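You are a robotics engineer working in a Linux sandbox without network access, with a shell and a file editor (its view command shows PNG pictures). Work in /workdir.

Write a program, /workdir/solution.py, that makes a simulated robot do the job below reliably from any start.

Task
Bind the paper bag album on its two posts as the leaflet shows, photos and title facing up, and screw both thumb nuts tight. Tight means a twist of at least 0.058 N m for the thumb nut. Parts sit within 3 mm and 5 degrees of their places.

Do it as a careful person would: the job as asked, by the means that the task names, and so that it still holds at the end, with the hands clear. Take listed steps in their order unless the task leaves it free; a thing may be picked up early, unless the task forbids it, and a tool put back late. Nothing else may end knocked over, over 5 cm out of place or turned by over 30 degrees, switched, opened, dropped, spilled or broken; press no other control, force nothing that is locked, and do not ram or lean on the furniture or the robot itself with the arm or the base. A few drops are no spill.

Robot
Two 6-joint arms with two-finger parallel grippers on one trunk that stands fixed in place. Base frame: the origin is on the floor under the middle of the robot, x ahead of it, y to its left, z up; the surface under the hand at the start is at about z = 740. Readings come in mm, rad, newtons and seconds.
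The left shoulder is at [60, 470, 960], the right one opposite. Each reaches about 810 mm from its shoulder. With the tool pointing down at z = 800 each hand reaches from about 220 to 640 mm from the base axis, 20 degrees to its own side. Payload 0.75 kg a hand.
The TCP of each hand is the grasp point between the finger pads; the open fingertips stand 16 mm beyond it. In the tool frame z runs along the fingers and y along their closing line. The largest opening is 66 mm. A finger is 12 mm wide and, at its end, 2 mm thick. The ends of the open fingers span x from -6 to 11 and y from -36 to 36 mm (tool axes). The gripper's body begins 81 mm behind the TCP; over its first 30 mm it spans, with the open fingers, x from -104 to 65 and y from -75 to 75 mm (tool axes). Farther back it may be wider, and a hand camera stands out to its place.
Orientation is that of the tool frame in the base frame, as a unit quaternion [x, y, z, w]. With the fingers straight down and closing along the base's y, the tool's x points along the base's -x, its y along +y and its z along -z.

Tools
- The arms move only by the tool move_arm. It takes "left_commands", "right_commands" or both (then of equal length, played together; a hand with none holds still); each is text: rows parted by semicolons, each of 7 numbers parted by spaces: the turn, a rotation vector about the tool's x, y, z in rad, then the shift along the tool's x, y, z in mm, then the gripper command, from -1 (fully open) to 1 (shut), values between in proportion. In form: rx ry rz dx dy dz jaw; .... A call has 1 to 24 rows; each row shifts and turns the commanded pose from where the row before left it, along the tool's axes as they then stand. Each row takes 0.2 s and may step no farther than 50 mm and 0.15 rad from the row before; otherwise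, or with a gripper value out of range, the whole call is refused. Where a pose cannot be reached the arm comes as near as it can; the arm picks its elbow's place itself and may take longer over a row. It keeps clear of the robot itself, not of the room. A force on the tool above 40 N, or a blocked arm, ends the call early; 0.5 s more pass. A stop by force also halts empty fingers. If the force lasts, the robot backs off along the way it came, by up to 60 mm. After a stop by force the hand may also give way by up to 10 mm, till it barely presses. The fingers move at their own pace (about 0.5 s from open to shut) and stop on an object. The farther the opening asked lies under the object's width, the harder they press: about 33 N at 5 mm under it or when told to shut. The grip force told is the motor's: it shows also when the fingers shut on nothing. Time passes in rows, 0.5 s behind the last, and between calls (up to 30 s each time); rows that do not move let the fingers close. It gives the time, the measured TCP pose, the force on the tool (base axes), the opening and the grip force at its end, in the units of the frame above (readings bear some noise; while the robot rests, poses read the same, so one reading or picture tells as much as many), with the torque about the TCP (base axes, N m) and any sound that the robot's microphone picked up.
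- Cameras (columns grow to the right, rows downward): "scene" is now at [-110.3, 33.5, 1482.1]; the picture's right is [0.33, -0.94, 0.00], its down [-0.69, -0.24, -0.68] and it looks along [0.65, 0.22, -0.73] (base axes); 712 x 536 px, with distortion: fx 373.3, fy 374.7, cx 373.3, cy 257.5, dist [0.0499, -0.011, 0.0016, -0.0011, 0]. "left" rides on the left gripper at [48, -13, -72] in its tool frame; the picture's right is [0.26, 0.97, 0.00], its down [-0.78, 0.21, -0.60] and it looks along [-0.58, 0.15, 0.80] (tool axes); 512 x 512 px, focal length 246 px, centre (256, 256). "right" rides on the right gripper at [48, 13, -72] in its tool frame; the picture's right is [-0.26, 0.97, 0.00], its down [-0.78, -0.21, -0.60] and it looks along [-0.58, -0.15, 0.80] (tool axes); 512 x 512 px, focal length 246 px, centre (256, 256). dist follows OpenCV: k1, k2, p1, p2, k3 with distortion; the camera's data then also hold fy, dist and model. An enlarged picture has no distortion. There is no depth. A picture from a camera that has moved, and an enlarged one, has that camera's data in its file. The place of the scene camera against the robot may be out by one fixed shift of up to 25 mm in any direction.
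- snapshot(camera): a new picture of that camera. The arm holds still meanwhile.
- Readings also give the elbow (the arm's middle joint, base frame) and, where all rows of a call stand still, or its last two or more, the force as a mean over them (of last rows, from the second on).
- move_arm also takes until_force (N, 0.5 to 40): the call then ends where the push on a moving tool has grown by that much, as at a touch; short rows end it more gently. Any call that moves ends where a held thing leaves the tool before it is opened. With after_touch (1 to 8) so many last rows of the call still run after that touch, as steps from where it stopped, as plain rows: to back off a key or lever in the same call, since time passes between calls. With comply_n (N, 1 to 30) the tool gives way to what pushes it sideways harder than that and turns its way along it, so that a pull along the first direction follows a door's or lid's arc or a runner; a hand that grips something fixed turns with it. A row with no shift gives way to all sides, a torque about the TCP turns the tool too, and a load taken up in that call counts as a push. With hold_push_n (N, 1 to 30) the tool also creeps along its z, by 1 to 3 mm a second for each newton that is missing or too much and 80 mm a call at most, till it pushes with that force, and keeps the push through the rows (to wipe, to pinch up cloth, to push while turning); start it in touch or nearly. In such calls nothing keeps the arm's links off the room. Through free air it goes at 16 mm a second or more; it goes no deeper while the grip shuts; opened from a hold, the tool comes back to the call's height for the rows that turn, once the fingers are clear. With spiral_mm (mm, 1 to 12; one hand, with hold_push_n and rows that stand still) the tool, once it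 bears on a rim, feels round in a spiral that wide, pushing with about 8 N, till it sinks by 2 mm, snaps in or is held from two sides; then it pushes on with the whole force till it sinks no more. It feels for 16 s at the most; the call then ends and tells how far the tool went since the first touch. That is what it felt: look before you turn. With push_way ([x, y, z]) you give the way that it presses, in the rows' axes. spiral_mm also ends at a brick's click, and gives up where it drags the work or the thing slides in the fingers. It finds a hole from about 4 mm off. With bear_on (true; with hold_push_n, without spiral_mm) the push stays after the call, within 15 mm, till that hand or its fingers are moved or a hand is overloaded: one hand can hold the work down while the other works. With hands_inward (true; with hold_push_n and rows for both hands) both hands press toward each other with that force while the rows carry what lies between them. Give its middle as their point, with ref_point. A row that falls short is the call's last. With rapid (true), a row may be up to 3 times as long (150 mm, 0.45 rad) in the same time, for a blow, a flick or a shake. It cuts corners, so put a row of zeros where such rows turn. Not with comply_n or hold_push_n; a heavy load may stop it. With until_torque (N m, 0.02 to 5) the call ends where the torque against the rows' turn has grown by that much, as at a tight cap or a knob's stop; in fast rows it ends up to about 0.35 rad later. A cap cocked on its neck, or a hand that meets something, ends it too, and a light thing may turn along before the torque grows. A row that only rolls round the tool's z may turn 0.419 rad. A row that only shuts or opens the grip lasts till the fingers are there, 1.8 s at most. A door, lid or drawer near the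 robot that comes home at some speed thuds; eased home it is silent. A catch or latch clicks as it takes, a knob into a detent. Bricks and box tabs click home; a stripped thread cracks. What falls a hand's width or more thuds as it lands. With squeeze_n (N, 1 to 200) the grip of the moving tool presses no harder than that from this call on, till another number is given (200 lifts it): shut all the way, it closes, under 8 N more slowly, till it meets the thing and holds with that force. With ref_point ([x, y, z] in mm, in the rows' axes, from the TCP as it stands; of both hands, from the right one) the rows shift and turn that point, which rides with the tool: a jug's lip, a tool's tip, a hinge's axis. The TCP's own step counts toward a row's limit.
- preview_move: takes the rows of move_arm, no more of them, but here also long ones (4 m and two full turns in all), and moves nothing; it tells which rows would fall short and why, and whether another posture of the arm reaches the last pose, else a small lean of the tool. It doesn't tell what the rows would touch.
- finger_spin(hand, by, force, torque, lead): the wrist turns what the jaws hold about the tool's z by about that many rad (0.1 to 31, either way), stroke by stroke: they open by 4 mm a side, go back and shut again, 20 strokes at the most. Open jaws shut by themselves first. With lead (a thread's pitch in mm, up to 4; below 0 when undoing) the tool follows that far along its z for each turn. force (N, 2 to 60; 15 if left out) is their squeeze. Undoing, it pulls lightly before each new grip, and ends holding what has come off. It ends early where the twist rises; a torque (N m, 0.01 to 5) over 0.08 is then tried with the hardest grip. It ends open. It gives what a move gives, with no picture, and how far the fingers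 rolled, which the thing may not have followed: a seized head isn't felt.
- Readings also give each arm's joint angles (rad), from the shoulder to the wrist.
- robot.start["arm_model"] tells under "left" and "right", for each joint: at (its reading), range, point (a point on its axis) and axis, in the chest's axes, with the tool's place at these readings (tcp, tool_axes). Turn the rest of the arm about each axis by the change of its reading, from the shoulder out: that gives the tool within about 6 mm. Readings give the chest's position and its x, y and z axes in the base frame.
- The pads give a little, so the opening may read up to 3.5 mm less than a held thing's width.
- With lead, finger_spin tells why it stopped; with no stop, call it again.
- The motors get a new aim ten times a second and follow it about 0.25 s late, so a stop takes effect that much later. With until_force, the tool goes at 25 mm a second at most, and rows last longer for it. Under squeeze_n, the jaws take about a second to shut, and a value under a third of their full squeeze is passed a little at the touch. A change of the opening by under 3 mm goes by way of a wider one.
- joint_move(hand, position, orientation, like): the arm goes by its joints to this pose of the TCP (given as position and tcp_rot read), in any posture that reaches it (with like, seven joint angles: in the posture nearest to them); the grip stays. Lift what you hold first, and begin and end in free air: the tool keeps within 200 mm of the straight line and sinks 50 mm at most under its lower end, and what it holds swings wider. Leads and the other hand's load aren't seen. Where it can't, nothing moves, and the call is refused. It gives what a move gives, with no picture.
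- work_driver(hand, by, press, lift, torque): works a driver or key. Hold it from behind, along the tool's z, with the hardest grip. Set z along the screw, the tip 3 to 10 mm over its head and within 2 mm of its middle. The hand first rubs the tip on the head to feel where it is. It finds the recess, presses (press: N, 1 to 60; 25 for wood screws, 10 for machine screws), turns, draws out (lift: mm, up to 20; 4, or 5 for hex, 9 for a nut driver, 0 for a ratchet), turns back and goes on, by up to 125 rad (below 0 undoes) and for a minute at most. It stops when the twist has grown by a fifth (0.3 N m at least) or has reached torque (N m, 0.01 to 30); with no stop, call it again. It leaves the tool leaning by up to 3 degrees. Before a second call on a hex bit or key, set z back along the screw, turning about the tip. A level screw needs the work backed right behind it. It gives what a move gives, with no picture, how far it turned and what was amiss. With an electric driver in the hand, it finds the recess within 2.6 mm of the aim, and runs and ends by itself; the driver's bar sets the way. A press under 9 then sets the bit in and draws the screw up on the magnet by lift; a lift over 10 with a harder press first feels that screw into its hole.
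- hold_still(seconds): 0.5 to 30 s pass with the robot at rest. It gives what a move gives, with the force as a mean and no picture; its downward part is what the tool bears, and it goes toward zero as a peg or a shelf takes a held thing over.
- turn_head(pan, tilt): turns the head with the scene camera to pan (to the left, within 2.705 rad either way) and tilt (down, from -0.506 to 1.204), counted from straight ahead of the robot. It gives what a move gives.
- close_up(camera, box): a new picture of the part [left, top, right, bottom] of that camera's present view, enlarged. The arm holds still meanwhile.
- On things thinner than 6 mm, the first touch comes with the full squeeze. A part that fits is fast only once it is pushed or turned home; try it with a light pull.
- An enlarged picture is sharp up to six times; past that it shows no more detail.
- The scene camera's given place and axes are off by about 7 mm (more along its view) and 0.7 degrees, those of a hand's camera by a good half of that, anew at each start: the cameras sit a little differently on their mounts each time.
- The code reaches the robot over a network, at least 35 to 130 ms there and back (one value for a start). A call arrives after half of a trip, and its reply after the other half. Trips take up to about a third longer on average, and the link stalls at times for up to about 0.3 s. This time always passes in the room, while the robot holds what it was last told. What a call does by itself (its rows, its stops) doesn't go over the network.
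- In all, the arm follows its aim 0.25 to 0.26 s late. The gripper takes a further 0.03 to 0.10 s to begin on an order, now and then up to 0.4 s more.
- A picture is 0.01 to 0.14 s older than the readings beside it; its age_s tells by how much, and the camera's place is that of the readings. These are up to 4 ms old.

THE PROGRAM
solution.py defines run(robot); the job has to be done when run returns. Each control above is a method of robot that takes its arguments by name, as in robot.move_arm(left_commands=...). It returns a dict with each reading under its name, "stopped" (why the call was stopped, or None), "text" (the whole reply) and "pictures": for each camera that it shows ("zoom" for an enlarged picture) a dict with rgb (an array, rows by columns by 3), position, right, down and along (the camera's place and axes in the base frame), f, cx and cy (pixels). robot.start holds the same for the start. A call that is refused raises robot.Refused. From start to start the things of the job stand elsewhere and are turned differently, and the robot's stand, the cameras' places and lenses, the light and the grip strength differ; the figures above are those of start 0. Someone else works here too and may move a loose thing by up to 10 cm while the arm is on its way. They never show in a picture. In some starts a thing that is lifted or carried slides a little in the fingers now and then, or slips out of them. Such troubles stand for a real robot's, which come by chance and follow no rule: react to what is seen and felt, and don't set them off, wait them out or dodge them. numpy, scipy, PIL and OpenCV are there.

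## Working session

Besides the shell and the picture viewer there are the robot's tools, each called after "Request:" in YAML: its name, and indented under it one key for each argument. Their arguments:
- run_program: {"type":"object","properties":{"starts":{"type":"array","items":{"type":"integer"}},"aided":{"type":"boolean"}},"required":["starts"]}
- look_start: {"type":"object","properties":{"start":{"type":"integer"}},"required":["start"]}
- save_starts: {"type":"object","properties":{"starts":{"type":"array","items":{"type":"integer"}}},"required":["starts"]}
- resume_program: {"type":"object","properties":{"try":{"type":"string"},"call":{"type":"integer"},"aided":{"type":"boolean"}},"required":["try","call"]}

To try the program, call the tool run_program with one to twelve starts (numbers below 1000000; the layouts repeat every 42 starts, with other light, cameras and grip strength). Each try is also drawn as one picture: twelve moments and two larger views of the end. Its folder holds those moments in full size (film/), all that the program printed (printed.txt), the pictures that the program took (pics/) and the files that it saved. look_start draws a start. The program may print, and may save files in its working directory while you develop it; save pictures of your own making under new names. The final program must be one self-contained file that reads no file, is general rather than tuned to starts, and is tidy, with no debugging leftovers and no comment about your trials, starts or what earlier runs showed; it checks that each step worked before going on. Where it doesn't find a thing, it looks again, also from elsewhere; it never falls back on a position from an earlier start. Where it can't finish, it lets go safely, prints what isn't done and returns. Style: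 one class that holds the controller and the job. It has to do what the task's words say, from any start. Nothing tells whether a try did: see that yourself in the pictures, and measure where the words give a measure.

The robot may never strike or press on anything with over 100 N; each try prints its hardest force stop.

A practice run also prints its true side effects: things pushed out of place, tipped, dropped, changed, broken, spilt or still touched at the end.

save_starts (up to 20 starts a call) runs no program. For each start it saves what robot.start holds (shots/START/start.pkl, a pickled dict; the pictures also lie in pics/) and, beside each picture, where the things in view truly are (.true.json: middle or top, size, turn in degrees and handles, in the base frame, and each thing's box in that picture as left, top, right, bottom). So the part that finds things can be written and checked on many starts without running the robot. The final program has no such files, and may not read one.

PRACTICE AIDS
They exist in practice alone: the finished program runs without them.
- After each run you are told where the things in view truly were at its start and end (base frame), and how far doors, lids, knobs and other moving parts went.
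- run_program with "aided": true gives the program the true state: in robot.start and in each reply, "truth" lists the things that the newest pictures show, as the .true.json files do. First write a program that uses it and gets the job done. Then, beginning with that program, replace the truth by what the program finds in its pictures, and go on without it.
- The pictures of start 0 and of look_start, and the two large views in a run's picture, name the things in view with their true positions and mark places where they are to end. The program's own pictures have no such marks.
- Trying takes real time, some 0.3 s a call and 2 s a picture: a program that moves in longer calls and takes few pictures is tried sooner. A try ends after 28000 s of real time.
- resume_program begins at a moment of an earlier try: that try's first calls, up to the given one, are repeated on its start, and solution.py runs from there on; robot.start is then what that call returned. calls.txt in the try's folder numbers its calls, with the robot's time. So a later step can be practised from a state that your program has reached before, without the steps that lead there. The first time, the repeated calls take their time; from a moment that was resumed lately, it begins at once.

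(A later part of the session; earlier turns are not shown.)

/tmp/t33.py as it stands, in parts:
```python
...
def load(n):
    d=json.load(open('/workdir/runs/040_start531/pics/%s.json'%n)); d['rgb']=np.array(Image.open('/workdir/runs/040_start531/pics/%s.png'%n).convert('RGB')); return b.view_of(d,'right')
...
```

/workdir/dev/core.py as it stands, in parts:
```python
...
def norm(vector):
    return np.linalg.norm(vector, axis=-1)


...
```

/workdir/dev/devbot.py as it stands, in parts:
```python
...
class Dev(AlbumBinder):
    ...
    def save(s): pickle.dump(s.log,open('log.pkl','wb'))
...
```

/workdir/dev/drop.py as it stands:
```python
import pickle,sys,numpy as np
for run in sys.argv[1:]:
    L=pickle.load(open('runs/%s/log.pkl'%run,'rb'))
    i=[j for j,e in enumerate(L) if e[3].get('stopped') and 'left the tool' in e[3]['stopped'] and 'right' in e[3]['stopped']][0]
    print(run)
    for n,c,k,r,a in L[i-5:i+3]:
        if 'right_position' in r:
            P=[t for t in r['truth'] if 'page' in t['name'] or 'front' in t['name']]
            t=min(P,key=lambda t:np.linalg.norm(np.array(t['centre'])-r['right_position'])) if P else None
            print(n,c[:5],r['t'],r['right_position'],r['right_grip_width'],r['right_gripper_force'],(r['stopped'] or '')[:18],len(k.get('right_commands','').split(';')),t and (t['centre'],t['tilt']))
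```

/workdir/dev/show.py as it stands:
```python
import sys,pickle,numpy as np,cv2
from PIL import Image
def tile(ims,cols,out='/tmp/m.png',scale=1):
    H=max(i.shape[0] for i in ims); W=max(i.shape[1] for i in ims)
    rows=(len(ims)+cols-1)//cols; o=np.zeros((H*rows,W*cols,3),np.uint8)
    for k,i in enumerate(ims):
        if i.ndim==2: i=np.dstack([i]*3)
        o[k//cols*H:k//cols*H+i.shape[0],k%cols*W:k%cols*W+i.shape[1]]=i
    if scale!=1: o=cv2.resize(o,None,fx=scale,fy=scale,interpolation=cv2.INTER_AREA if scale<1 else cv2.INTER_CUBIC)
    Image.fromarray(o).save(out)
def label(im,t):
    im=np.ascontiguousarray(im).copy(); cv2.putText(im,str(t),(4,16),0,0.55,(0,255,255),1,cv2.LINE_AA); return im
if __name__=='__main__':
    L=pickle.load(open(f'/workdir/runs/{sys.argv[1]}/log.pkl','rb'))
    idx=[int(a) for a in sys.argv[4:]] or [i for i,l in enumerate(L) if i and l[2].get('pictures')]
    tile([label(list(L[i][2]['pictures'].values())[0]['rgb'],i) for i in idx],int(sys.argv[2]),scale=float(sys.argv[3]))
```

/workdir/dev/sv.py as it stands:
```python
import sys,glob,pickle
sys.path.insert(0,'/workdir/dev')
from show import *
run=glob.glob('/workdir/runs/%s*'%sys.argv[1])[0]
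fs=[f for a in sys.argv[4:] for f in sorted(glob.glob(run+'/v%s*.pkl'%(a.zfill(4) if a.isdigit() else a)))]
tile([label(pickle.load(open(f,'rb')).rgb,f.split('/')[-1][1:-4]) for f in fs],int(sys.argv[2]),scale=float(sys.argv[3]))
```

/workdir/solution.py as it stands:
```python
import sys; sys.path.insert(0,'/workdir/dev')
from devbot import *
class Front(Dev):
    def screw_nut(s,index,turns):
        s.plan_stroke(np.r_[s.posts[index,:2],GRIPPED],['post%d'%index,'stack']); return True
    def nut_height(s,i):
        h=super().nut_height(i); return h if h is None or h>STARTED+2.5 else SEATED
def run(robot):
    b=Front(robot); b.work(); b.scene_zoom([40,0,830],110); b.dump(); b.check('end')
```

Request:
run_program:
  starts: [780,773,759,784,785,786,787,788,789,790,791,792]
  aided: true

```text
start 780: the program ran to its end; ended at 794 s after 449 calls; force stops 0; side effects: none; picture: runs/047_start780/film.png
truly, at the start (base frame, mm): paper bag page middle [521.0, -155.0, 819.0], turned -180.0 degrees; spacer strip middle [532.0, 348.0, 760.0], turned -7.0 degrees; paper bag page middle [347.0, -155.0, 819.0], turned -180.0 degrees; spacer strip middle [600.0, 353.0, 760.0], turned -178.0 degrees; paper bag page middle [463.0, -155.0, 819.0], turned -180.0 degrees; spacer strip middle [381.0, 199.0, 760.0], turned -61.0 degrees; paper bag page middle [405.0, -155.0, 819.0], turned -180.0 degrees; spacer strip middle [337.0, 344.0, 760.0], turned -27.0 degrees; floral front cover middle [582.0, -155.0, 822.0], turned -18.0 degrees; thumb nut middle [480.0, 191.0, 765.0], turned -1.0 degrees; post-bound back cover middle [505.0, 80.0, 826.0], turned -90.0 degrees; binding project board middle [465.0, 80.0, 774.0], turned -90.0 degrees
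truly, at the end (base frame, mm): paper bag page middle [471.0, 86.0, 810.0], turned -85.0 degrees; spacer strip middle [467.0, 137.0, 820.0], turned -85.0 degrees; paper bag page middle [471.0, 87.0, 818.0], turned -85.0 degrees; spacer strip middle [467.0, 139.0, 828.0], turned 95.0 degrees; paper bag page middle [471.0, 87.0, 826.0], turned -85.0 degrees; spacer strip middle [466.0, 139.0, 812.0], turned -85.0 degrees; paper bag page middle [470.0, 86.0, 834.0], turned -86.0 degrees; spacer strip middle [467.0, 138.0, 836.0], turned -86.0 degrees; floral front cover middle [470.0, 86.0, 839.0], turned -86.0 degrees; thumb nut middle [501.0, 141.0, 853.0], turned 162.0 degrees; thumb nut middle [431.0, 135.0, 853.0], turned 156.0 degrees

start 773: the program ran to its end; ended at 515 s after 313 calls; force stops 0; side effects: none; picture: runs/047_start773/film.png
truly, at the start (base frame, mm): paper bag page middle [471.0, -305.0, 819.0], turned -180.0 degrees; spacer strip middle [470.0, 95.0, 770.0], turned -90.0 degrees; paper bag page middle [297.0, -305.0, 819.0], turned -180.0 degrees; spacer strip middle [276.0, 170.0, 760.0], turned -174.0 degrees; paper bag page middle [413.0, -305.0, 819.0], turned -180.0 degrees; spacer strip middle [339.0, 60.0, 760.0], turned -72.0 degrees; paper bag page middle [355.0, -305.0, 819.0], turned -180.0 degrees; spacer strip middle [470.0, 236.0, 770.0], turned -90.0 degrees; floral front cover middle [532.0, -305.0, 822.0], turned -17.0 degrees; thumb nut middle [504.0, 19.0, 765.0], turned 159.0 degrees; thumb nut middle [560.0, -54.0, 765.0], turned 36.0 degrees; post-bound back cover middle [455.0, -70.0, 826.0], turned -90.0 degrees; binding project board middle [415.0, -70.0, 774.0], turned -90.0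 degrees
truly, at the end (base frame, mm): paper bag page middle [453.0, -70.0, 810.0], turned -90.0 degrees; spacer strip middle [454.0, -17.0, 812.0], turned -90.0 degrees; paper bag page middle [454.0, -70.0, 818.0], turned -90.0 degrees; spacer strip middle [455.0, -17.0, 820.0], turned 90.0 degrees; paper bag page middle [453.0, -69.0, 826.0], turned -91.0 degrees; spacer strip middle [454.0, -17.0, 828.0], turned 91.0 degrees; paper bag page middle [453.0, -69.0, 834.0], turned -91.0 degrees; spacer strip middle [455.0, -17.0, 836.0], turned 90.0 degrees; floral front cover middle [515.0, -529.0, 742.0], turned 173.0 degrees; thumb nut middle [504.0, 19.0, 765.0], turned 159.0 degrees; thumb nut middle [283.0, -81.0, 765.0], turned -158.0 degrees; cloth middle [624.0, 433.0, 746.0], its own corners [[486.0, 535.0, 743.0], [485.0, 328.0, 745.0], [775.0, 353.0, 741.0], [761.0, 492.0, 741.0]], 59% lying open
Not done: the front cover, the far nut, the near nut (a sheet was lost on its way).

start 759: the program ran to its end; ended at 1136 s after 693 calls; force stops 0; side effects: none; picture: runs/047_start759/film.png
truly, at the start (base frame, mm): paper bag page middle [521.0, -55.0, 819.0], turned -180.0 degrees; spacer strip middle [339.0, 325.0, 760.0], turned 40.0 degrees; paper bag page middle [347.0, -55.0, 819.0], turned -180.0 degrees; spacer strip middle [370.0, 145.0, 760.0], turned -10.0 degrees; paper bag page middle [463.0, -55.0, 819.0], turned -180.0 degrees; spacer strip middle [360.0, 432.0, 760.0], turned -68.0 degrees; paper bag page middle [405.0, -55.0, 819.0], turned -180.0 degrees; spacer strip middle [461.0, 284.0, 760.0], turned 120.0 degrees; floral front cover middle [582.0, -55.0, 822.0], turned -19.0 degrees; thumb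 nut middle [664.0, 138.0, 747.0], turned 20.0 degrees; thumb nut middle [622.0, 293.0, 765.0], turned -141.0 degrees; post-bound back cover middle [505.0, 180.0, 826.0], turned -90.0 degrees; binding project board middle [465.0, 180.0, 774.0], turned -90.0 degrees
truly, at the end (base frame, mm): paper bag page middle [473.0, 182.0, 810.0], turned -85.0 degrees; spacer strip middle [468.0, 234.0, 820.0], turned -85.0 degrees; paper bag page middle [473.0, 182.0, 818.0], turned -85.0 degrees; spacer strip middle [467.0, 234.0, 812.0], turned 94.0 degrees; paper bag page middle [472.0, 182.0, 826.0], turned -85.0 degrees; spacer strip middle [468.0, 233.0, 828.0], turned 96.0 degrees; paper bag page middle [473.0, 181.0, 834.0], turned -84.0 degrees; floral front cover middle [471.0, 182.0, 839.0], turned -86.0 degrees; thumb nut middle [433.0, 231.0, 853.0], turned 45.0 degrees; thumb nut middle [502.0, 237.0, 853.0], turned -66.0 degrees; post-bound back cover middle [472.0, 182.0, 826.0], turned -85.0 degrees

start 784: the program ran to its end; ended at 549 s after 357 calls; force stops 0; side effects: none; picture: runs/047_start784/film.png
truly, at the start (base frame, mm): paper bag page middle [521.0, -155.0, 819.0], turned -180.0 degrees; spacer strip middle [597.0, 138.0, 760.0], turned 177.0 degrees; paper bag page middle [347.0, -155.0, 819.0], turned -180.0 degrees; spacer strip middle [407.0, 73.0, 760.0], turned 170.0 degrees; paper bag page middle [463.0, -155.0, 819.0], turned -180.0 degrees; spacer strip middle [335.0, 134.0, 760.0], turned -168.0 degrees; paper bag page middle [405.0, -155.0, 819.0], turned -180.0 degrees; spacer strip middle [439.0, 189.0, 760.0], turned 94.0 degrees; floral front cover middle [582.0, -155.0, 822.0], turned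 -17.0 degrees; thumb nut middle [614.0, 378.0, 765.0], turned 85.0 degrees; thumb nut middle [336.0, 359.0, 765.0], turned -64.0 degrees; post-bound back cover middle [505.0, 80.0, 826.0], turned -90.0 degrees; binding project board middle [465.0, 80.0, 774.0], turned -90.0 degrees
truly, at the end (base frame, mm): paper bag page middle [503.0, 80.0, 810.0], turned -90.0 degrees; spacer strip middle [504.0, 132.0, 836.0], turned -90.0 degrees; paper bag page middle [504.0, 80.0, 818.0], turned -90.0 degrees; spacer strip middle [504.0, 132.0, 828.0], turned 89.0 degrees; paper bag page middle [504.0, 80.0, 826.0], turned -91.0 degrees; spacer strip middle [504.0, 132.0, 812.0], turned 90.0 degrees; paper bag page middle [503.0, 80.0, 834.0], turned -91.0 degrees; spacer strip middle [504.0, 132.0, 820.0], turned 90.0 degrees; floral front cover middle [503.0, 80.0, 839.0], turned -91.0 degrees; thumb nut middle [470.0, 132.0, 853.0], turned 62.0 degrees; thumb nut middle [540.0, 132.0, 853.0], turned -122.0 degrees

start 785: the program ran to its end; ended at 543 s after 345 calls; force stops 0; side effects: none; picture: runs/047_start785/film.png
truly, at the start (base frame, mm): paper bag page middle [521.0, -155.0, 819.0], turned -180.0 degrees; spacer strip middle [412.0, 1.0, 760.0], turned 165.0 degrees; paper bag page middle [347.0, -155.0, 819.0], turned -180.0 degrees; spacer strip middle [404.0, 175.0, 760.0], turned -24.0 degrees; paper bag page middle [463.0, -155.0, 819.0], turned -180.0 degrees; spacer strip middle [412.0, 371.0, 760.0], turned 89.0 degrees; paper bag page middle [405.0, -155.0, 819.0], turned -180.0 degrees; spacer strip middle [334.0, 285.0, 760.0], turned -167.0 degrees; floral front cover middle [582.0, -155.0, 822.0], turned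 -19.0 degrees; thumb nut middle [404.0, 99.0, 765.0], turned 90.0 degrees; thumb nut middle [541.0, 411.0, 765.0], turned 12.0 degrees; post-bound back cover middle [505.0, 80.0, 826.0], turned -90.0 degrees; binding project board middle [465.0, 80.0, 774.0], turned -90.0 degrees
truly, at the end (base frame, mm): paper bag page middle [505.0, 79.0, 810.0], turned -91.0 degrees; spacer strip middle [505.0, 132.0, 836.0], turned -91.0 degrees; paper bag page middle [505.0, 80.0, 818.0], turned -91.0 degrees; spacer strip middle [505.0, 132.0, 812.0], turned 90.0 degrees; paper bag page middle [505.0, 80.0, 826.0], turned -91.0 degrees; spacer strip middle [506.0, 132.0, 828.0], turned -91.0 degrees; paper bag page middle [504.0, 80.0, 834.0], turned -91.0 degrees; spacer strip middle [506.0, 131.0, 820.0], turned 90.0 degrees; floral front cover middle [504.0, 80.0, 839.0], turned -91.0 degrees; thumb nut middle [540.0, 132.0, 853.0], turned 93.0 degrees; thumb nut middle [470.0, 132.0, 853.0], turned -21.0 degrees

start 786: the program ran to its end; ended at 539 s after 361 calls; force stops 0; side effects: none; picture: runs/047_start786/film.png
truly, at the start (base frame, mm): paper bag page middle [521.0, -255.0, 819.0], turned -180.0 degrees; spacer strip middle [344.0, 296.0, 760.0], turned -109.0 degrees; paper bag page middle [347.0, -255.0, 819.0], turned -180.0 degrees; spacer strip middle [578.0, 84.0, 760.0], turned -114.0 degrees; paper bag page middle [463.0, -255.0, 819.0], turned -180.0 degrees; spacer strip middle [521.0, 199.0, 760.0], turned 19.0 degrees; paper bag page middle [405.0, -255.0, 819.0], turned -180.0 degrees; spacer strip middle [520.0, 286.0, 770.0], turned -90.0 degrees; floral front cover middle [582.0, -255.0, 822.0], turned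 -22.0 degrees; thumb nut middle [320.0, -95.0, 765.0], turned 107.0 degrees; thumb nut middle [512.0, 361.0, 747.0], turned -74.0 degrees; post-bound back cover middle [505.0, -20.0, 826.0], turned -90.0 degrees; binding project board middle [465.0, -20.0, 774.0], turned -90.0 degrees
truly, at the end (base frame, mm): paper bag page middle [504.0, -19.0, 810.0], turned -90.0 degrees; spacer strip middle [504.0, 33.0, 820.0], turned 89.0 degrees; paper bag page middle [504.0, -19.0, 818.0], turned -91.0 degrees; spacer strip middle [504.0, 33.0, 836.0], turned -91.0 degrees; paper bag page middle [503.0, -19.0, 826.0], turned -91.0 degrees; spacer strip middle [504.0, 33.0, 812.0], turned 90.0 degrees; paper bag page middle [503.0, -19.0, 834.0], turned -91.0 degrees; spacer strip middle [504.0, 33.0, 828.0], turned -90.0 degrees; floral front cover middle [503.0, -19.0, 839.0], turned -91.0 degrees; thumb nut middle [540.0, 32.0, 853.0], turned -176.0 degrees; thumb nut middle [470.0, 32.0, 853.0], turned -114.0 degrees; cloth middle [674.0, 483.0, 746.0], its own corners [[536.0, 585.0, 743.0], [535.0, 378.0, 745.0], [825.0, 403.0, 741.0], [812.0, 541.0, 741.0]], 59% lying open

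start 787: the program ran to its end; ended at 537 s after 341 calls; force stops 0; side effects: none; picture: runs/047_start787/film.png
truly, at the start (base frame, mm): paper bag page middle [521.0, -105.0, 819.0], turned -180.0 degrees; spacer strip middle [521.0, 419.0, 760.0], turned -164.0 degrees; paper bag page middle [347.0, -105.0, 819.0], turned -180.0 degrees; spacer strip middle [520.0, 342.0, 770.0], turned -90.0 degrees; paper bag page middle [463.0, -105.0, 819.0], turned -180.0 degrees; spacer strip middle [416.0, 436.0, 760.0], turned -59.0 degrees; paper bag page middle [405.0, -105.0, 819.0], turned -180.0 degrees; spacer strip middle [385.0, 144.0, 760.0], turned -8.0 degrees; floral front cover middle [582.0, -105.0, 822.0], turned -22.0 degrees; thumb nut middle [355.0, -11.0, 765.0], turned 61.0 degrees; thumb nut middle [488.0, 242.0, 765.0], turned 105.0 degrees; post-bound back cover middle [505.0, 130.0, 826.0], turned -90.0 degrees; binding project board middle [465.0, 130.0, 774.0], turned -90.0 degrees
truly, at the end (base frame, mm): paper bag page middle [504.0, 131.0, 810.0], turned -90.0 degrees; spacer strip middle [504.0, 183.0, 828.0], turned 89.0 degrees; paper bag page middle [505.0, 131.0, 818.0], turned -90.0 degrees; spacer strip middle [505.0, 182.0, 820.0], turned 90.0 degrees; paper bag page middle [503.0, 131.0, 826.0], turned -91.0 degrees; spacer strip middle [504.0, 183.0, 836.0], turned 90.0 degrees; paper bag page middle [504.0, 130.0, 834.0], turned -90.0 degrees; spacer strip middle [505.0, 183.0, 812.0], turned -90.0 degrees; floral front cover middle [503.0, 130.0, 839.0], turned -91.0 degrees; thumb nut middle [540.0, 182.0, 853.0], turned 170.0 degrees; thumb nut middle [470.0, 182.0, 853.0], turned -113.0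 degrees

start 788: the program ran to its end; ended at 581 s after 369 calls; force stops 0; side effects: none; picture: runs/047_start788/film.png
truly, at the start (base frame, mm): paper bag page middle [571.0, -255.0, 819.0], turned -180.0 degrees; spacer strip middle [671.0, 255.0, 760.0], turned 175.0 degrees; paper bag page middle [397.0, -255.0, 819.0], turned -180.0 degrees; spacer strip middle [487.0, 266.0, 760.0], turned 170.0 degrees; paper bag page middle [513.0, -255.0, 819.0], turned -180.0 degrees; spacer strip middle [382.0, 100.0, 760.0], turned -4.0 degrees; paper bag page middle [455.0, -255.0, 819.0], turned -180.0 degrees; spacer strip middle [407.0, 7.0, 760.0], turned -92.0 degrees; floral front cover middle [632.0, -255.0, 822.0], turned -22.0 degrees; thumb nut middle [555.0, 347.0, 747.0], turned -74.0 degrees; thumb nut middle [433.0, -44.0, 765.0], turned -119.0 degrees; post-bound back cover middle [555.0, -20.0, 826.0], turned -90.0 degrees; binding project board middle [515.0, -20.0, 774.0], turned -90.0 degrees
truly, at the end (base frame, mm): paper bag page middle [555.0, -20.0, 810.0], turned -91.0 degrees; spacer strip middle [556.0, 32.0, 836.0], turned 89.0 degrees; paper bag page middle [555.0, -20.0, 818.0], turned -91.0 degrees; spacer strip middle [555.0, 32.0, 820.0], turned -91.0 degrees; paper bag page middle [555.0, -20.0, 826.0], turned -91.0 degrees; spacer strip middle [556.0, 32.0, 812.0], turned 89.0 degrees; paper bag page middle [554.0, -20.0, 834.0], turned -91.0 degrees; spacer strip middle [556.0, 32.0, 828.0], turned -91.0 degrees; floral front cover middle [554.0, -20.0, 839.0], turned -91.0 degrees; thumb nut middle [590.0, 32.0, 853.0], turned 5.0 degrees; thumb nut middle [520.0, 32.0, 853.0], turned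 -119.0 degrees

start 789: the program ran to its end; ended at 535 s after 349 calls; force stops 0; side effects: none; picture: runs/047_start789/film.png
truly, at the start (base frame, mm): paper bag page middle [571.0, -255.0, 819.0], turned -180.0 degrees; spacer strip middle [372.0, 114.0, 760.0], turned -165.0 degrees; paper bag page middle [397.0, -255.0, 819.0], turned -180.0 degrees; spacer strip middle [510.0, 88.0, 760.0], turned -115.0 degrees; paper bag page middle [513.0, -255.0, 819.0], turned -180.0 degrees; spacer strip middle [492.0, 265.0, 760.0], turned 177.0 degrees; paper bag page middle [455.0, -255.0, 819.0], turned -180.0 degrees; spacer strip middle [665.0, 232.0, 760.0], turned -3.0 degrees; floral front cover middle [632.0, -255.0, 822.0], turned -23.0 degrees; thumb nut middle [429.0, -96.0, 765.0], turned -52.0 degrees; thumb nut middle [427.0, 116.0, 765.0], turned 120.0 degrees; post-bound back cover middle [555.0, -20.0, 826.0], turned -90.0 degrees; binding project board middle [515.0, -20.0, 774.0], turned -90.0 degrees
truly, at the end (base frame, mm): paper bag page middle [553.0, -21.0, 810.0], turned -90.0 degrees; spacer strip middle [555.0, 32.0, 828.0], turned 89.0 degrees; paper bag page middle [555.0, -21.0, 818.0], turned -90.0 degrees; spacer strip middle [554.0, 32.0, 820.0], turned -90.0 degrees; paper bag page middle [553.0, -20.0, 826.0], turned -91.0 degrees; spacer strip middle [554.0, 31.0, 812.0], turned -90.0 degrees; paper bag page middle [553.0, -20.0, 834.0], turned -91.0 degrees; spacer strip middle [554.0, 32.0, 836.0], turned 89.0 degrees; floral front cover middle [553.0, -20.0, 839.0], turned -91.0 degrees; thumb nut middle [520.0, 32.0, 853.0], turned 17.0 degrees; thumb nut middle [590.0, 32.0, 853.0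], turned 99.0 degrees

start 790: the program ran to its end; ended at 548 s after 348 calls; force stops 0; side effects: none; picture: runs/047_start790/film.png
truly, at the start (base frame, mm): paper bag page middle [521.0, -255.0, 819.0], turned -180.0 degrees; spacer strip middle [376.0, 79.0, 760.0], turned 177.0 degrees; paper bag page middle [347.0, -255.0, 819.0], turned -180.0 degrees; spacer strip middle [375.0, 257.0, 760.0], turned -9.0 degrees; paper bag page middle [463.0, -255.0, 819.0], turned -180.0 degrees; spacer strip middle [439.0, 143.0, 760.0], turned 2.0 degrees; paper bag page middle [405.0, -255.0, 819.0], turned -180.0 degrees; spacer strip middle [544.0, 187.0, 760.0], turned 4.0 degrees; floral front cover middle [582.0, -255.0, 822.0], turned -23.0 degrees; thumb nut middle [303.0, 77.0, 765.0], turned -60.0 degrees; thumb nut middle [476.0, 334.0, 748.0], turned 172.0 degrees; post-bound back cover middle [505.0, -20.0, 826.0], turned -90.0 degrees; binding project board middle [465.0, -20.0, 774.0], turned -90.0 degrees
truly, at the end (base frame, mm): paper bag page middle [504.0, -20.0, 810.0], turned -90.0 degrees; spacer strip middle [505.0, 33.0, 812.0], turned -90.0 degrees; paper bag page middle [504.0, -19.0, 818.0], turned -91.0 degrees; spacer strip middle [504.0, 33.0, 836.0], turned -91.0 degrees; paper bag page middle [504.0, -19.0, 826.0], turned -91.0 degrees; spacer strip middle [505.0, 33.0, 820.0], turned 89.0 degrees; paper bag page middle [503.0, -19.0, 834.0], turned -91.0 degrees; spacer strip middle [505.0, 32.0, 828.0], turned 90.0 degrees; floral front cover middle [503.0, -19.0, 839.0], turned -91.0 degrees; thumb nut middle [540.0, 32.0, 853.0], turned -133.0 degrees; thumb nut middle [470.0, 32.0, 853.0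], turned 22.0 degrees; cloth middle [674.0, 483.0, 746.0], its own corners [[536.0, 585.0, 743.0], [535.0, 378.0, 745.0], [825.0, 403.0, 741.0], [812.0, 541.0, 741.0]], 59% lying open

start 791: the program ran to its end; ended at 525 s after 335 calls; force stops 0; side effects: none; picture: runs/047_start791/film.png
truly, at the start (base frame, mm): paper bag page middle [521.0, -205.0, 819.0], turned -180.0 degrees; spacer strip middle [350.0, -8.0, 760.0], turned -153.0 degrees; paper bag page middle [347.0, -205.0, 819.0], turned -180.0 degrees; spacer strip middle [362.0, 287.0, 760.0], turned 81.0 degrees; paper bag page middle [463.0, -205.0, 819.0], turned -180.0 degrees; spacer strip middle [334.0, 123.0, 760.0], turned 45.0 degrees; paper bag page middle [405.0, -205.0, 819.0], turned -180.0 degrees; spacer strip middle [526.0, 165.0, 760.0], turned 91.0 degrees; floral front cover middle [582.0, -205.0, 822.0], turned -19.0 degrees; thumb nut middle [434.0, 242.0, 765.0], turned -29.0 degrees; thumb nut middle [581.0, 119.0, 765.0], turned 63.0 degrees; post-bound back cover middle [505.0, 30.0, 826.0], turned -90.0 degrees; binding project board middle [465.0, 30.0, 774.0], turned -90.0 degrees
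truly, at the end (base frame, mm): paper bag page middle [505.0, 31.0, 810.0], turned -90.0 degrees; paper bag page middle [504.0, 31.0, 818.0], turned -90.0 degrees; spacer strip middle [505.0, 83.0, 828.0], turned -90.0 degrees; paper bag page middle [505.0, 31.0, 826.0], turned -90.0 degrees; spacer strip middle [505.0, 83.0, 812.0], turned -90.0 degrees; paper bag page middle [503.0, 31.0, 834.0], turned -91.0 degrees; spacer strip middle [505.0, 83.0, 820.0], turned 90.0 degrees; floral front cover middle [503.0, 31.0, 839.0], turned -91.0 degrees; thumb nut middle [540.0, 82.0, 853.0], turned -50.0 degrees; thumb nut middle [470.0, 82.0, 853.0], turned 122.0 degrees; cloth middle [674.0, 533.0, 746.0], its own corners [[536.0, 635.0, 743.0], [535.0, 428.0, 745.0], [825.0, 453.0, 741.0], [812.0, 591.0, 741.0]], 59% lying open

start 792: the program ran to its end; ended at 588 s after 356 calls; force stops 0; side effects: none; picture: runs/047_start792/film.png
truly, at the start (base frame, mm): paper bag page middle [521.0, -155.0, 819.0], turned -180.0 degrees; spacer strip middle [363.0, 86.0, 760.0], turned -38.0 degrees; paper bag page middle [347.0, -155.0, 819.0], turned -180.0 degrees; spacer strip middle [550.0, -44.0, 760.0], turned -85.0 degrees; paper bag page middle [463.0, -155.0, 819.0], turned -180.0 degrees; spacer strip middle [520.0, 339.0, 770.0], turned -90.0 degrees; paper bag page middle [405.0, -155.0, 819.0], turned -180.0 degrees; spacer strip middle [380.0, 399.0, 760.0], turned -112.0 degrees; floral front cover middle [582.0, -155.0, 822.0], turned -16.0 degrees; thumb nut middle [600.0, 165.0, 765.0], turned 126.0 degrees; thumb nut middle [486.0, 405.0, 765.0], turned -73.0 degrees; post-bound back cover middle [505.0, 80.0, 826.0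], turned -90.0 degrees; binding project board middle [465.0, 80.0, 774.0], turned -90.0 degrees
truly, at the end (base frame, mm): paper bag page middle [504.0, 79.0, 810.0], turned -90.0 degrees; spacer strip middle [505.0, 131.0, 812.0], turned -89.0 degrees; paper bag page middle [505.0, 79.0, 818.0], turned -90.0 degrees; spacer strip middle [505.0, 131.0, 836.0], turned -90.0 degrees; paper bag page middle [504.0, 79.0, 826.0], turned -91.0 degrees; spacer strip middle [504.0, 131.0, 820.0], turned 91.0 degrees; paper bag page middle [504.0, 79.0, 834.0], turned -91.0 degrees; spacer strip middle [505.0, 132.0, 828.0], turned 90.0 degrees; floral front cover middle [503.0, 80.0, 839.0], turned -91.0 degrees; thumb nut middle [470.0, 132.0, 853.0], turned -172.0 degrees; thumb nut middle [540.0, 132.0, 853.0], turned 89.0 degrees
```

```bash
cd /workdir; cp /tmp/sol_043.py solution.py; grep -H "TROUBLE\|NOT THERE\|MISSED\|STOP\|SOUND\|REFUSED" runs/047_*/out.txt | cut -c15-160 | awk -F: '{c[$1]++; if(c[$1]<9) print}'; python3 dev/drop.py 047_start773; grep -h "holes fit" runs/047_start773/out.txt | awk '{x=$0; sub(/.*moved/,"",x); sub(/rel.*/,"",x); print $1,$4,x}' | head -20 | cut -c1-70
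```

```text
759/out.txt:423 TROUBLE RuntimeError('a nut did not come tight') fasten:1995
759/out.txt:469 TROUBLE RuntimeError('no loose nut was found within reach') fetch:1752 < fasten:1988
759/out.txt:566   NOT THERE
759/out.txt:608 TROUBLE RuntimeError('no loose nut was found within reach') fetch:1752 < fasten:1988
773/out.txt:285 SOUND ['heard: thud']
773/out.txt:285 STOP stopped in row 14 (right hand): the held thing left the tool; the commanded pose is now the measured one t: 463.4 | left_posi
773/out.txt:286 TROUBLE RuntimeError('a part slipped out of the right hand') send:428 < follow:449 < travel:871 < bind_sheet:1621
773/out.txt:295 TROUBLE RuntimeError('a sheet was lost on its way') draw_sheet:1562 < bind_sheet:1619
773/out.txt:300 TROUBLE RuntimeError('a sheet was lost on its way') draw_sheet:1562 < bind_sheet:1619
773/out.txt:305 TROUBLE RuntimeError('a sheet was lost on its way') draw_sheet:1562 < bind_sheet:1619
773/out.txt:310 TROUBLE RuntimeError('a sheet was lost on its way') draw_sheet:1562 < bind_sheet:1619
780/out.txt:126   MISSED
785/out.txt:71   NOT THERE
788/out.txt:233 STOP stopped in row 3 (left hand): the held thing left the tool; the commanded pose is now the measured one t: 384.5 | left_positi
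788/out.txt:236   MISSED
047_start773
280 move_ 450.9 [533.7, -349.8, 875.1] 29.6 0.1  4 ([532.0, -305.0, 822.0], 90)
281 move_ 451.9 [533.4, -349.8, 874.1] 2.2 33.2  1 ([532.0, -305.0, 822.0], 90)
282 move_ 453.4 [534.0, -350.0, 905.8] 2.2 33.6  5 ([533.0, -305.0, 854.0], 90)
283 move_ 454.2 [533.8, -350.0, 925.0] 2.2 33.0  1 ([533.0, -304.0, 874.0], 90)
284 move_ 460.1 [439.2, -477.5, 924.6] 2.2 32.9  24 ([447.0, -525.0, 880.0], 61)
285 move_ 463.4 [511.8, -406.9, 951.1] 0.0 25.7 stopped in row 14  24 ([515.0, -529.0, 742.0], 0)
286 joint 464.1 [511.8, -407.2, 951.1] 0.0 25.7  1 ([515.0, -529.0, 742.0], 0)
83 0.69  [ 0.07 -0.14 -3.56  0.06 -0.39 -4.5 ] 
85 0.74  [-0.14 -0.66 -0.27 -0.15 -0.5  -0.4 ] 
89 0.73  [-0.19  0.43  0.49 -0.19  0.26  0.65] 
108 0.62  [-0.35 -0.12 -0.17 -0.36  0.19  0.62] 
112 0.64  [-0.31 -0.03 -0.25 -0.32  0.    0.72] 
132 0.59  [ 0.83 -0.02 -3.05  0.83 -0.34 -3.84] 
134 0.55  [-0.31 -0.5  -0.63 -0.31 -0.3  -0.85] 
142 0.59  [-0.38  0.73  1.88 -0.39  0.22  2.42] 
161 0.65  [ 0.09  0.2  -0.28  0.08 -0.34  0.45] 
166 0.64  [-0.11 -0.06 -0.1  -0.11  0.03  0.34] 
184 0.66  [-2.39  0.26 -2.6  -2.43  2.42 -3.51] 
187 0.55  [-0.2  -0.66 -0.6  -0.2  -0.48 -0.81] 
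193 0.53  [-0.17 -0.59 -0.3  -0.17 -0.84 -0.38] 
214 0.61  [-0.18 -0.06  0.06 -0.18  0.1  -0.06] 
217 0.69  [-0.11 -0.03 -0.08 -0.11  0.04  0.24] 
237 0.64  [ 0.5  -0.37 -2.44  0.5  -0.59 -3.1 ] 
239 0.58  [-0.28  0.08 -0.86 -0.28  0.07 -1.09] 
245 0.56  [ 0.17 -0.57  0.23  0.17 -0.77  0.28] 
265 0.59  [-0.11  0.16 -0.15 -0.11  0.08  0.25] 
268 0.67  [ 0.06 -0.2   0.18  0.06 -0.   -0.18] 
```

```bash
cd /workdir; sed -n '/def clearance/,/def viewpoint/p' src/30_plan.py | head -120; python3 - <<'E'
import pickle,numpy as np
from PIL import Image
for run,a,b in (('046_start773',78,81),('047_start773',282,286)):
  L=pickle.load(open('runs/%s/log.pkl'%run,'rb'))
  for n,c,k,r,_ in L[a:b]:
    print(n,r['right_joint angles'],r['right_ft_force'],r['right_elbow'])
v=pickle.load(open('runs/047_start773/v0287_scene.pkl','rb')) if 0 else None
im=Image.open('runs/047_start773/film.png'); print(im.size); im.resize((im.width*2//3,im.height*2//3)).save('/tmp/m.png')
E
```

```text
    def clearance(self, arm, q, opening=None, without=(), mate_at=None):
        """The room that the arm has to spare at each of these postures; very low beyond its joints' ends."""
        q, mate = np.atleast_2d(q), self.other(arm)
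        spare = np.full(len(q), -1e3)
        valid = ((q > JOINT_LOW) & (q < JOINT_HIGH)).all(1)
        if not valid.any():
            return spare
        opening = (1 - arm.jaw) * OPENING / 2 if opening is None else opening
        hand, room, apart = self.hand_points(arm, opening)
        tcp, axes = self.pose(arm, q[valid])
        hand, bracket = tcp[:, None] + hand @ axes.transpose(0, 2, 1), hand[:, 0] < -60
        middles, radii = self.arm_spheres(arm, q[valid])
        points, room, apart = np.concatenate([hand, middles], 1), np.r_[room, radii], np.r_[apart, 0 * radii + 20]
        mounts = [box(self.shoulder(each) * [1, 1, 0], half) for each in self.arms for half in MOUNT]
        free = [distances(points, self.obstacles(without)) - room, distances(hand, mounts) - 10,
                self.room_to_mate(mate, self.joints(mate) if mate_at is None else mate_at, points) - room - apart]
        if 'stand' in self.things:
            free.append(distances(hand[:, bracket], self.things['stand']) - 21)
        if arm.held is not None:
            free += [norm(hand - middles[:, i, None]) - 60 for i in range(3)]
        rims = np.vstack([np.zeros(3)] + [rim(thing) for name, thing in self.things.items()
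                                          if name not in without and thing[3:5].max() < 80 and thing[2] + thing[5] > 800])
        rims = rims[((rims > hand.min((0, 1)) - 30) & (rims < hand.max((0, 1)) + 30)).all(1)]
        roots = [[-24, 20, *np.sort([side * (opening / 2 + 4), side * (opening / 2 + 27)]), -76, -40] for side in (-1, 1)]
        free.append(distances((rims - tcp[:, None]) @ axes, boxes_of([*BODY, *roots])) - 3 * self.caution)
        spare[valid] = np.hstack(free).min(1)
        return spare

    @staticmethod
    def between(*postures):
        return np.vstack([np.linspace(a, b, int(abs(b - a).max() / 0.03) + 2)[1:]
                          for a, b in zip(postures, postures[1:])])

    def route(self, arm, goal):
        """Joint readings along a free way to this posture, or None."""
        ends = np.clip([self.joints(arm), goal], JOINT_LOW + 0.002, JOINT_HIGH - 0.002)
        spare, places = self.clearance(arm, ends), self.pose(arm, ends)[0]
        slack = np.minimum(spare - 1, 0.6 * spare)

        def advance(a, b):
            """The postures from a toward b, as far as they are free."""
            path = self.between(a, b)
            needed = np.minimum(slack + 0.12 * norm(self.pose(arm, path)[0][:, None] - places), 15).min(1)
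            free = np.cumprod(self.clearance(arm, path) > needed)
            return path[:free.sum()], free.all()

        chance, scale = self.chance, np.array([1, 1, 1, 0.4, 0.4, 0.3])
        trees, order = [[[ends[0]]], [[ends[1]]]], None
        for attempt in range(1000):
            side = attempt % 2
            tcp, axes = self.pose(arm, trees[side][chance.integers(len(trees[side]))][-1])
            if attempt == 0:
                target = ends[0]
            elif attempt % 8 in (3, 4):
                target = trees[side][-1][-1] - 0.4 * chance.random() * np.eye(6)[1]
            elif attempt % 4 < 2 or attempt < 8:
                shifts = chance.random((16, 2)) @ [70 * Z, -60 * axes[:, 2]] + chance.normal(0, min(attempt, 40), (16, 3))
                targets = self.solve(arm, tcp + shifts * chance.uniform(0.3, 1), axes + np.zeros((16, 1, 1)))
                target = targets[np.minimum(self.clearance(arm, targets), 20).argmax()]
            else:
                target = ends[0] + chance.random() * (ends[1] - ends[0]) + chance.normal(-0.3 * np.eye(6)[1], 0.2 / scale)
            reached = []
            for tree in (trees[side], trees[1 - side]):
                branch = min(tree, key=lambda way: norm((way[-1] - target) * scale))
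                path, whole = advance(branch[-1], target)
                if len(path) < 3 and not whole:
                    break
                target = target if whole else path[-2]
                tree.append(branch + [target])
                reached.append(whole)
            if reached[1:] == [True]:
                order = trees[0][-1] + trees[1][-1][-2::-1]
                break
        if order is None:
            return None
        short = [0]
        while short[-1] < len(order) - 1:
            short.append(next((i for i in range(len(order) - 1, short[-1] + 1, -1)
                               if advance(order[short[-1]], order[i])[1]), short[-1] + 1))
        return self.between(*[order[i] for i in short])

    def travel(self, arm, goal, pace=1.0):
        """Goes to a posture by a free way."""
        if arm.calls > 25:
            self.take_up(arm)
        path = self.route(arm, goal)
        if path is None:
            raise Trouble('no free way for the %s arm' % arm.name)
        if not self.follow(arm, path, pace):
            raise Trouble('the %s arm was stopped on its way' % arm.name)

    def park(self, arm):
        if abs(self.joints(arm) - PARKED).max() > 0.08:
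            self.travel(arm, PARKED)

    def unhidden(self, arm, pixels, opening):
        """Which pixels of a hand's picture are neither off its edge nor on its fingers."""
        mask = np.zeros((512, 512), np.uint8)
        camera = changed(arm.camera, p=arm.camera.p + arm.state[SEAT])
        for finger in self.finger_points(opening):
            cv2.fillConvexPoly(mask, cv2.convexHull(np.round(project(camera, finger[:-4])).astype(np.int32)), 1)
        mask[[0, -1]] = mask[:, [0, -1]] = 1
        room = cv2.distanceTransform(1 - mask, cv2.DIST_L2, 3)
        u, v = np.moveaxis(np.clip(pixels, 0, 511).astype(int), -1, 0)
        return room[v, u]

    def viewpoint(self, arm, points, distance, toward=Z, leeway=0.6, without=()):
79 [-0.133, 0.309, 0.0, 1.702, 1.091, 1.503, 1.136] [0.4, 0.2, -3.0] [207.0, -490.0, 1228.1]
80 [0.398, 0.087, 0.0, 1.922, -0.85, 1.199, 1.436] [-1.0, -0.5, -2.6] [138.9, -436.8, 1254.0]
81 [0.396, 0.086, 0.0, 1.922, -0.845, 1.199, 1.436] [1.6, 0.1, -0.1] [138.9, -436.8, 1254.0]
283 [-0.105, 0.595, 0.0, 1.482, 1.03, 1.41, -2.04] [-0.3, 0.6, -4.0] [275.8, -493.0, 1175.0]
284 [0.29, 0.325, 0.0, 1.756, -0.623, 1.424, -1.824] [1.2, -0.2, 2.2] [205.9, -427.1, 1225.1]
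285 [0.576, 0.428, 0.0, 2.019, -1.653, 1.328, -1.799] [-3.3, -1.8, -1.8] [210.2, -373.0, 1207.6]
286 [0.576, 0.428, 0.0, 2.019, -1.651, 1.328, -1.799] [0.6, -0.9, -0.8] [210.2, -373.0, 1207.6]
(1280, 1000)
```

View /tmp/m.png

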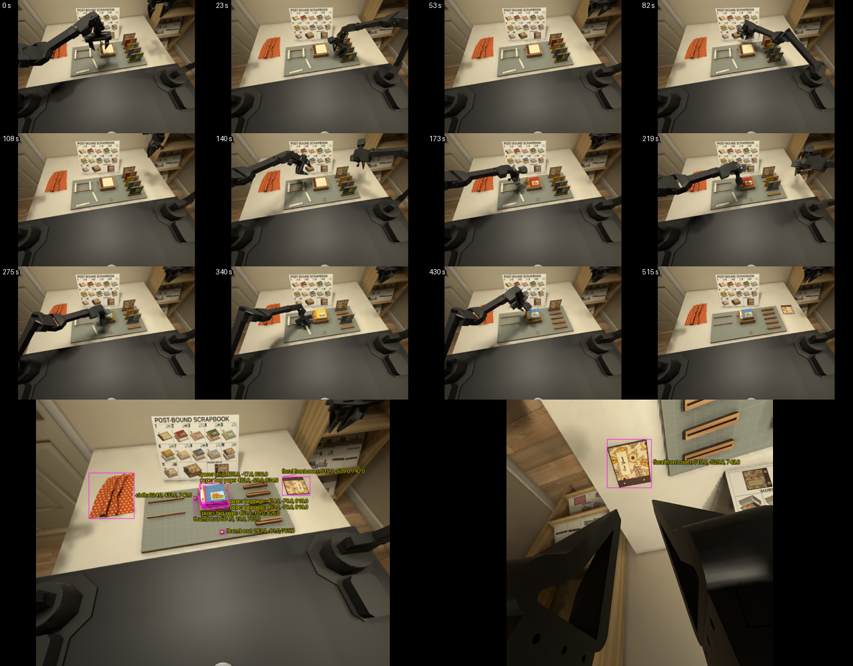

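```bash
cd /workdir; awk '$1>=405 && $1<=432' runs/047_start759/out.txt | grep -v TRUTH | cut -c1-190; grep -h "nut height\|STEP fasten" runs/047_start759/out.txt; cat runs/04[2-7]*/out.txt runs/03[7-9]*/out.txt | grep "nut height" | sed 's/.*\[//; s/\]//' | sort -n | awk '{a[NR]=$1} END{print NR; for(i=1;i<=30;i++) printf "%s ",a[i]; print a[int(NR/2)]}'; grep -H "nut height None" runs/04*/out.txt runs/03[7-9]*/out.txt | cut -c6-80
```

```text
407   held nut [-1.72  0.49 -1.02] rel [  0.9   -1.01   8.56 -68.73  -1.56   8.56]
410   held nut [ 1.8  -0.03  1.09] rel [  2.73   1.22   8.47 -66.9    0.67   8.47]
413   held nut [-2.7   0.06 -1.68] rel [ -1.4   -1.74   8.46 -71.02  -2.3    8.46]
416   held nut [0.09 0.03 0.05] rel [  1.57  -1.81   8.59 -68.06  -2.36   8.59]
417   STIRRED [-0.02  1.1  -0.35] 16.6
418   jaws 28 -> 27.6 0.1 dt 1.6
419   stroke left 90 [ 0.22 -0.26 -0.94]
422 look left True 1.3 [ 0.16 -0.38  0.32]
423   nut height None [0.15]
423   TRUE [([23.0, 51.0, 848.0], [841.0, 854.0], 0), ([76.0, 52.0, 853.0], [846.0, 860.0], 0), ([40.0, 0.0, 826.0], [803.0, 850.0], 0)]
423 TROUBLE RuntimeError('a nut did not come tight') fasten:1995
426 STEP fasten (0, 1) t 709.1 real 1204
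428 look left True 0.5 [-0.33  0.34 -0.29]
429   nut height None [0.14]
429   TRUE [([23.0, 51.0, 848.0], [841.0, 854.0], 0), ([76.0, 52.0, 853.0], [846.0, 860.0], 0), ([40.0, 0.0, 826.0], [803.0, 850.0], 0)]
319 STEP fasten (1, 0) t 530.5 real 868
350   nut height 852.3049290977631 [0.54]
350 STEP fasten (0, 0) t 594.4 real 969
423   nut height None [0.15]
426 STEP fasten (0, 1) t 709.1 real 1204
429   nut height None [0.14]
471 STEP fasten (0, 2) t 783.4 real 1316
474   nut height None [0.15]
610 STEP fasten (0, 3) t 1014.3 real 1738
613   nut height None [0.17]
691   nut height 853.4445867496098 [0.5]
203
0.14 0.15 0.15 0.15 0.15 0.15 0.15 0.15 0.15 0.16 0.16 0.16 0.17 0.17 0.18 0.19 0.2 0.3 0.37 0.38 0.38 0.39 0.39 0.39 0.39 0.39 0.4 0.4 0.4 0.4 0.48
044_start679/out.txt:501   nut height None [0.19]
044_start679/out.txt:647   nut height None [0.18]
044_start679/out.txt:695   nut height None [0.17]
044_start679/out.txt:743   nut height None [0.15]
044_start698/out.txt:446   nut height None [0.2]
044_start698/out.txt:451   nut height None [0.48]
044_start698/out.txt:534   nut height None [0.49]
044_start698/out.txt:571   nut height None [0.45]
044_start698/out.txt:603   nut height None [0.49]
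047_start759/out.txt:423   nut height None [0.15]
047_start759/out.txt:429   nut height None [0.14]
047_start759/out.txt:474   nut height None [0.15]
047_start759/out.txt:613   nut height None [0.17]
038_start226/out.txt:517   nut height None [0.15]
038_start234/out.txt:377   nut height None [0.15]
038_start234/out.txt:383   nut height None [0.15]
038_start234/out.txt:388   nut height None [0.16]
038_start234/out.txt:393   nut height None [0.15]
039_start423/out.txt:431   nut height None [0.15]
039_start423/out.txt:436   nut height None [0.16]
039_start423/out.txt:487   nut height None [0.16]
```

```bash
cd /workdir; awk '$1>=350 && $1<=405' runs/047_start759/out.txt | grep -v "TRUTH\|look\|settle\|jaws 2" | cut -c1-150; python3 - <<'E'
import pickle,numpy as np
L=pickle.load(open('runs/047_start759/log.pkl','rb'))
for n,c,k,r,_ in L[388:419]:
    if 'left_position' in r:
        P=[t for t in r['truth'] if 'nut' in t['name']]
        t=min(P,key=lambda t:np.linalg.norm(np.array(t['centre'])-r['left_position'])) if P else None
        print(n,r['left_position'],r['left_grip_width'],r['left_ft_force'][2],t and (t['centre'],t['tilt']))
E
python3 dev/sv.py 047_start759 3 0.7 400 407 416
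```

```text
350   nut height 852.3049290977631 [0.54]
350   TRUE [([76.0, 52.0, 853.0], [846.0, 860.0], 0), ([40.0, 0.0, 826.0], [803.0, 850.0], 0)]
350 CHECK fasten1
350 STEP fasten (0, 0) t 594.4 real 969
350   plan nut16 left 10.3 [-130.   70.  767.] [-130.43   48.01  765.5 ] tool [ 0.4   0.7  -0.59] skew 0.00
355   loose fit 0.65 share 1.00 [-130.33   47.91  765.5 ] moved [ 0.1 -0.1  0. ] 0.0
360   jaws 0 -> 17.5 11.8 dt 1.2
372   survey n[-128, 70, 764]
375   see_nut (array([-129.46,   68.8 ,  767.  ]), array([-0.71, -0.71,  0.  ]), np.float32(1.51))
378   see_nut (array([-127.78,   70.96,  764.5 ]), array([0., 0., 1.]), np.float32(1.61))
378   plan nut18 left 0.8 final [-127.78   70.96  764.5 ] tool [ 0.32  0.38 -0.87] skew 0.00
382   loose fit 0.32 share 0.81 [-129.53   69.42  764.5 ] moved [-1.74 -1.54  0.  ] 0.0
387   jaws 0 -> 16.6 12.6 dt 1.2
392   post moved [ 0.31 -0.58  0.  ]
392   held nut [-1.12  0.01 -0.64] rel [-18.67   0.99  12.56 -88.24   0.2   12.56]
397   held nut [ 1.15 -0.13  0.67] rel [  3.85  -0.99   8.54 -65.72  -1.77   8.54]
402   post moved [-0.06  0.23  0.  ]
402   held nut [ 1.42 -0.53  0.82] rel [-14.51  -1.42  12.19 -84.14  -1.97  12.19]
389 [446.0, 244.2, 878.0] 16.6 2.5 ([452.0, 234.0, 871.0], 86)
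391 [446.7, 243.4, 869.0] 16.6 1.6 ([453.0, 233.0, 862.0], 86)
393 [465.1, 243.7, 868.3] 16.6 0.0 ([471.0, 234.0, 862.0], 86)
394 [466.6, 241.2, 868.5] 16.6 -2.9 ([473.0, 231.0, 862.0], 86)
395 [467.0, 241.7, 864.6] 16.6 8.9 ([473.0, 231.0, 858.0], 86)
396 [467.9, 241.3, 864.5] 16.6 9.9 ([474.0, 231.0, 858.0], 86)
398 [468.2, 240.8, 877.3] 16.6 -5.1 ([475.0, 231.0, 871.0], 86)
400 [447.8, 242.4, 870.4] 16.6 -2.6 ([454.0, 232.0, 864.0], 85)
401 [448.0, 240.6, 868.5] 16.6 1.7 ([454.0, 230.0, 862.0], 86)
403 [461.3, 243.3, 867.4] 16.6 1.1 ([468.0, 233.0, 861.0], 86)
404 [463.0, 241.5, 868.8] 16.6 -2.6 ([469.0, 231.0, 862.0], 86)
405 [463.9, 241.8, 864.8] 16.6 9.9 ([470.0, 231.0, 858.0], 86)
406 [465.3, 241.5, 864.7] 16.6 9.5 ([471.0, 231.0, 858.0], 86)
408 [464.6, 244.1, 864.8] 16.6 -2.7 ([471.0, 233.0, 858.0], 87)
409 [465.2, 244.1, 864.6] 16.6 10.0 ([471.0, 233.0, 858.0], 87)
411 [463.2, 241.4, 864.6] 16.6 -2.9 ([469.0, 230.0, 858.0], 87)
412 [464.3, 241.3, 864.5] 16.6 9.8 ([470.0, 230.0, 858.0], 88)
414 [466.3, 241.7, 864.6] 16.6 5.9 ([472.0, 230.0, 858.0], 88)
415 [467.2, 241.6, 864.7] 16.6 8.9 ([473.0, 230.0, 858.0], 88)
417 [467.2, 242.9, 864.3] 16.6 3.3 ([473.0, 232.0, 858.0], 86)
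418 [467.1, 242.6, 864.2] 27.6 -0.8 ([488.0, 231.0, 848.0], 0)
419 [467.1, 240.9, 891.6] 27.6 -5.9 ([488.0, 231.0, 848.0], 0)
```

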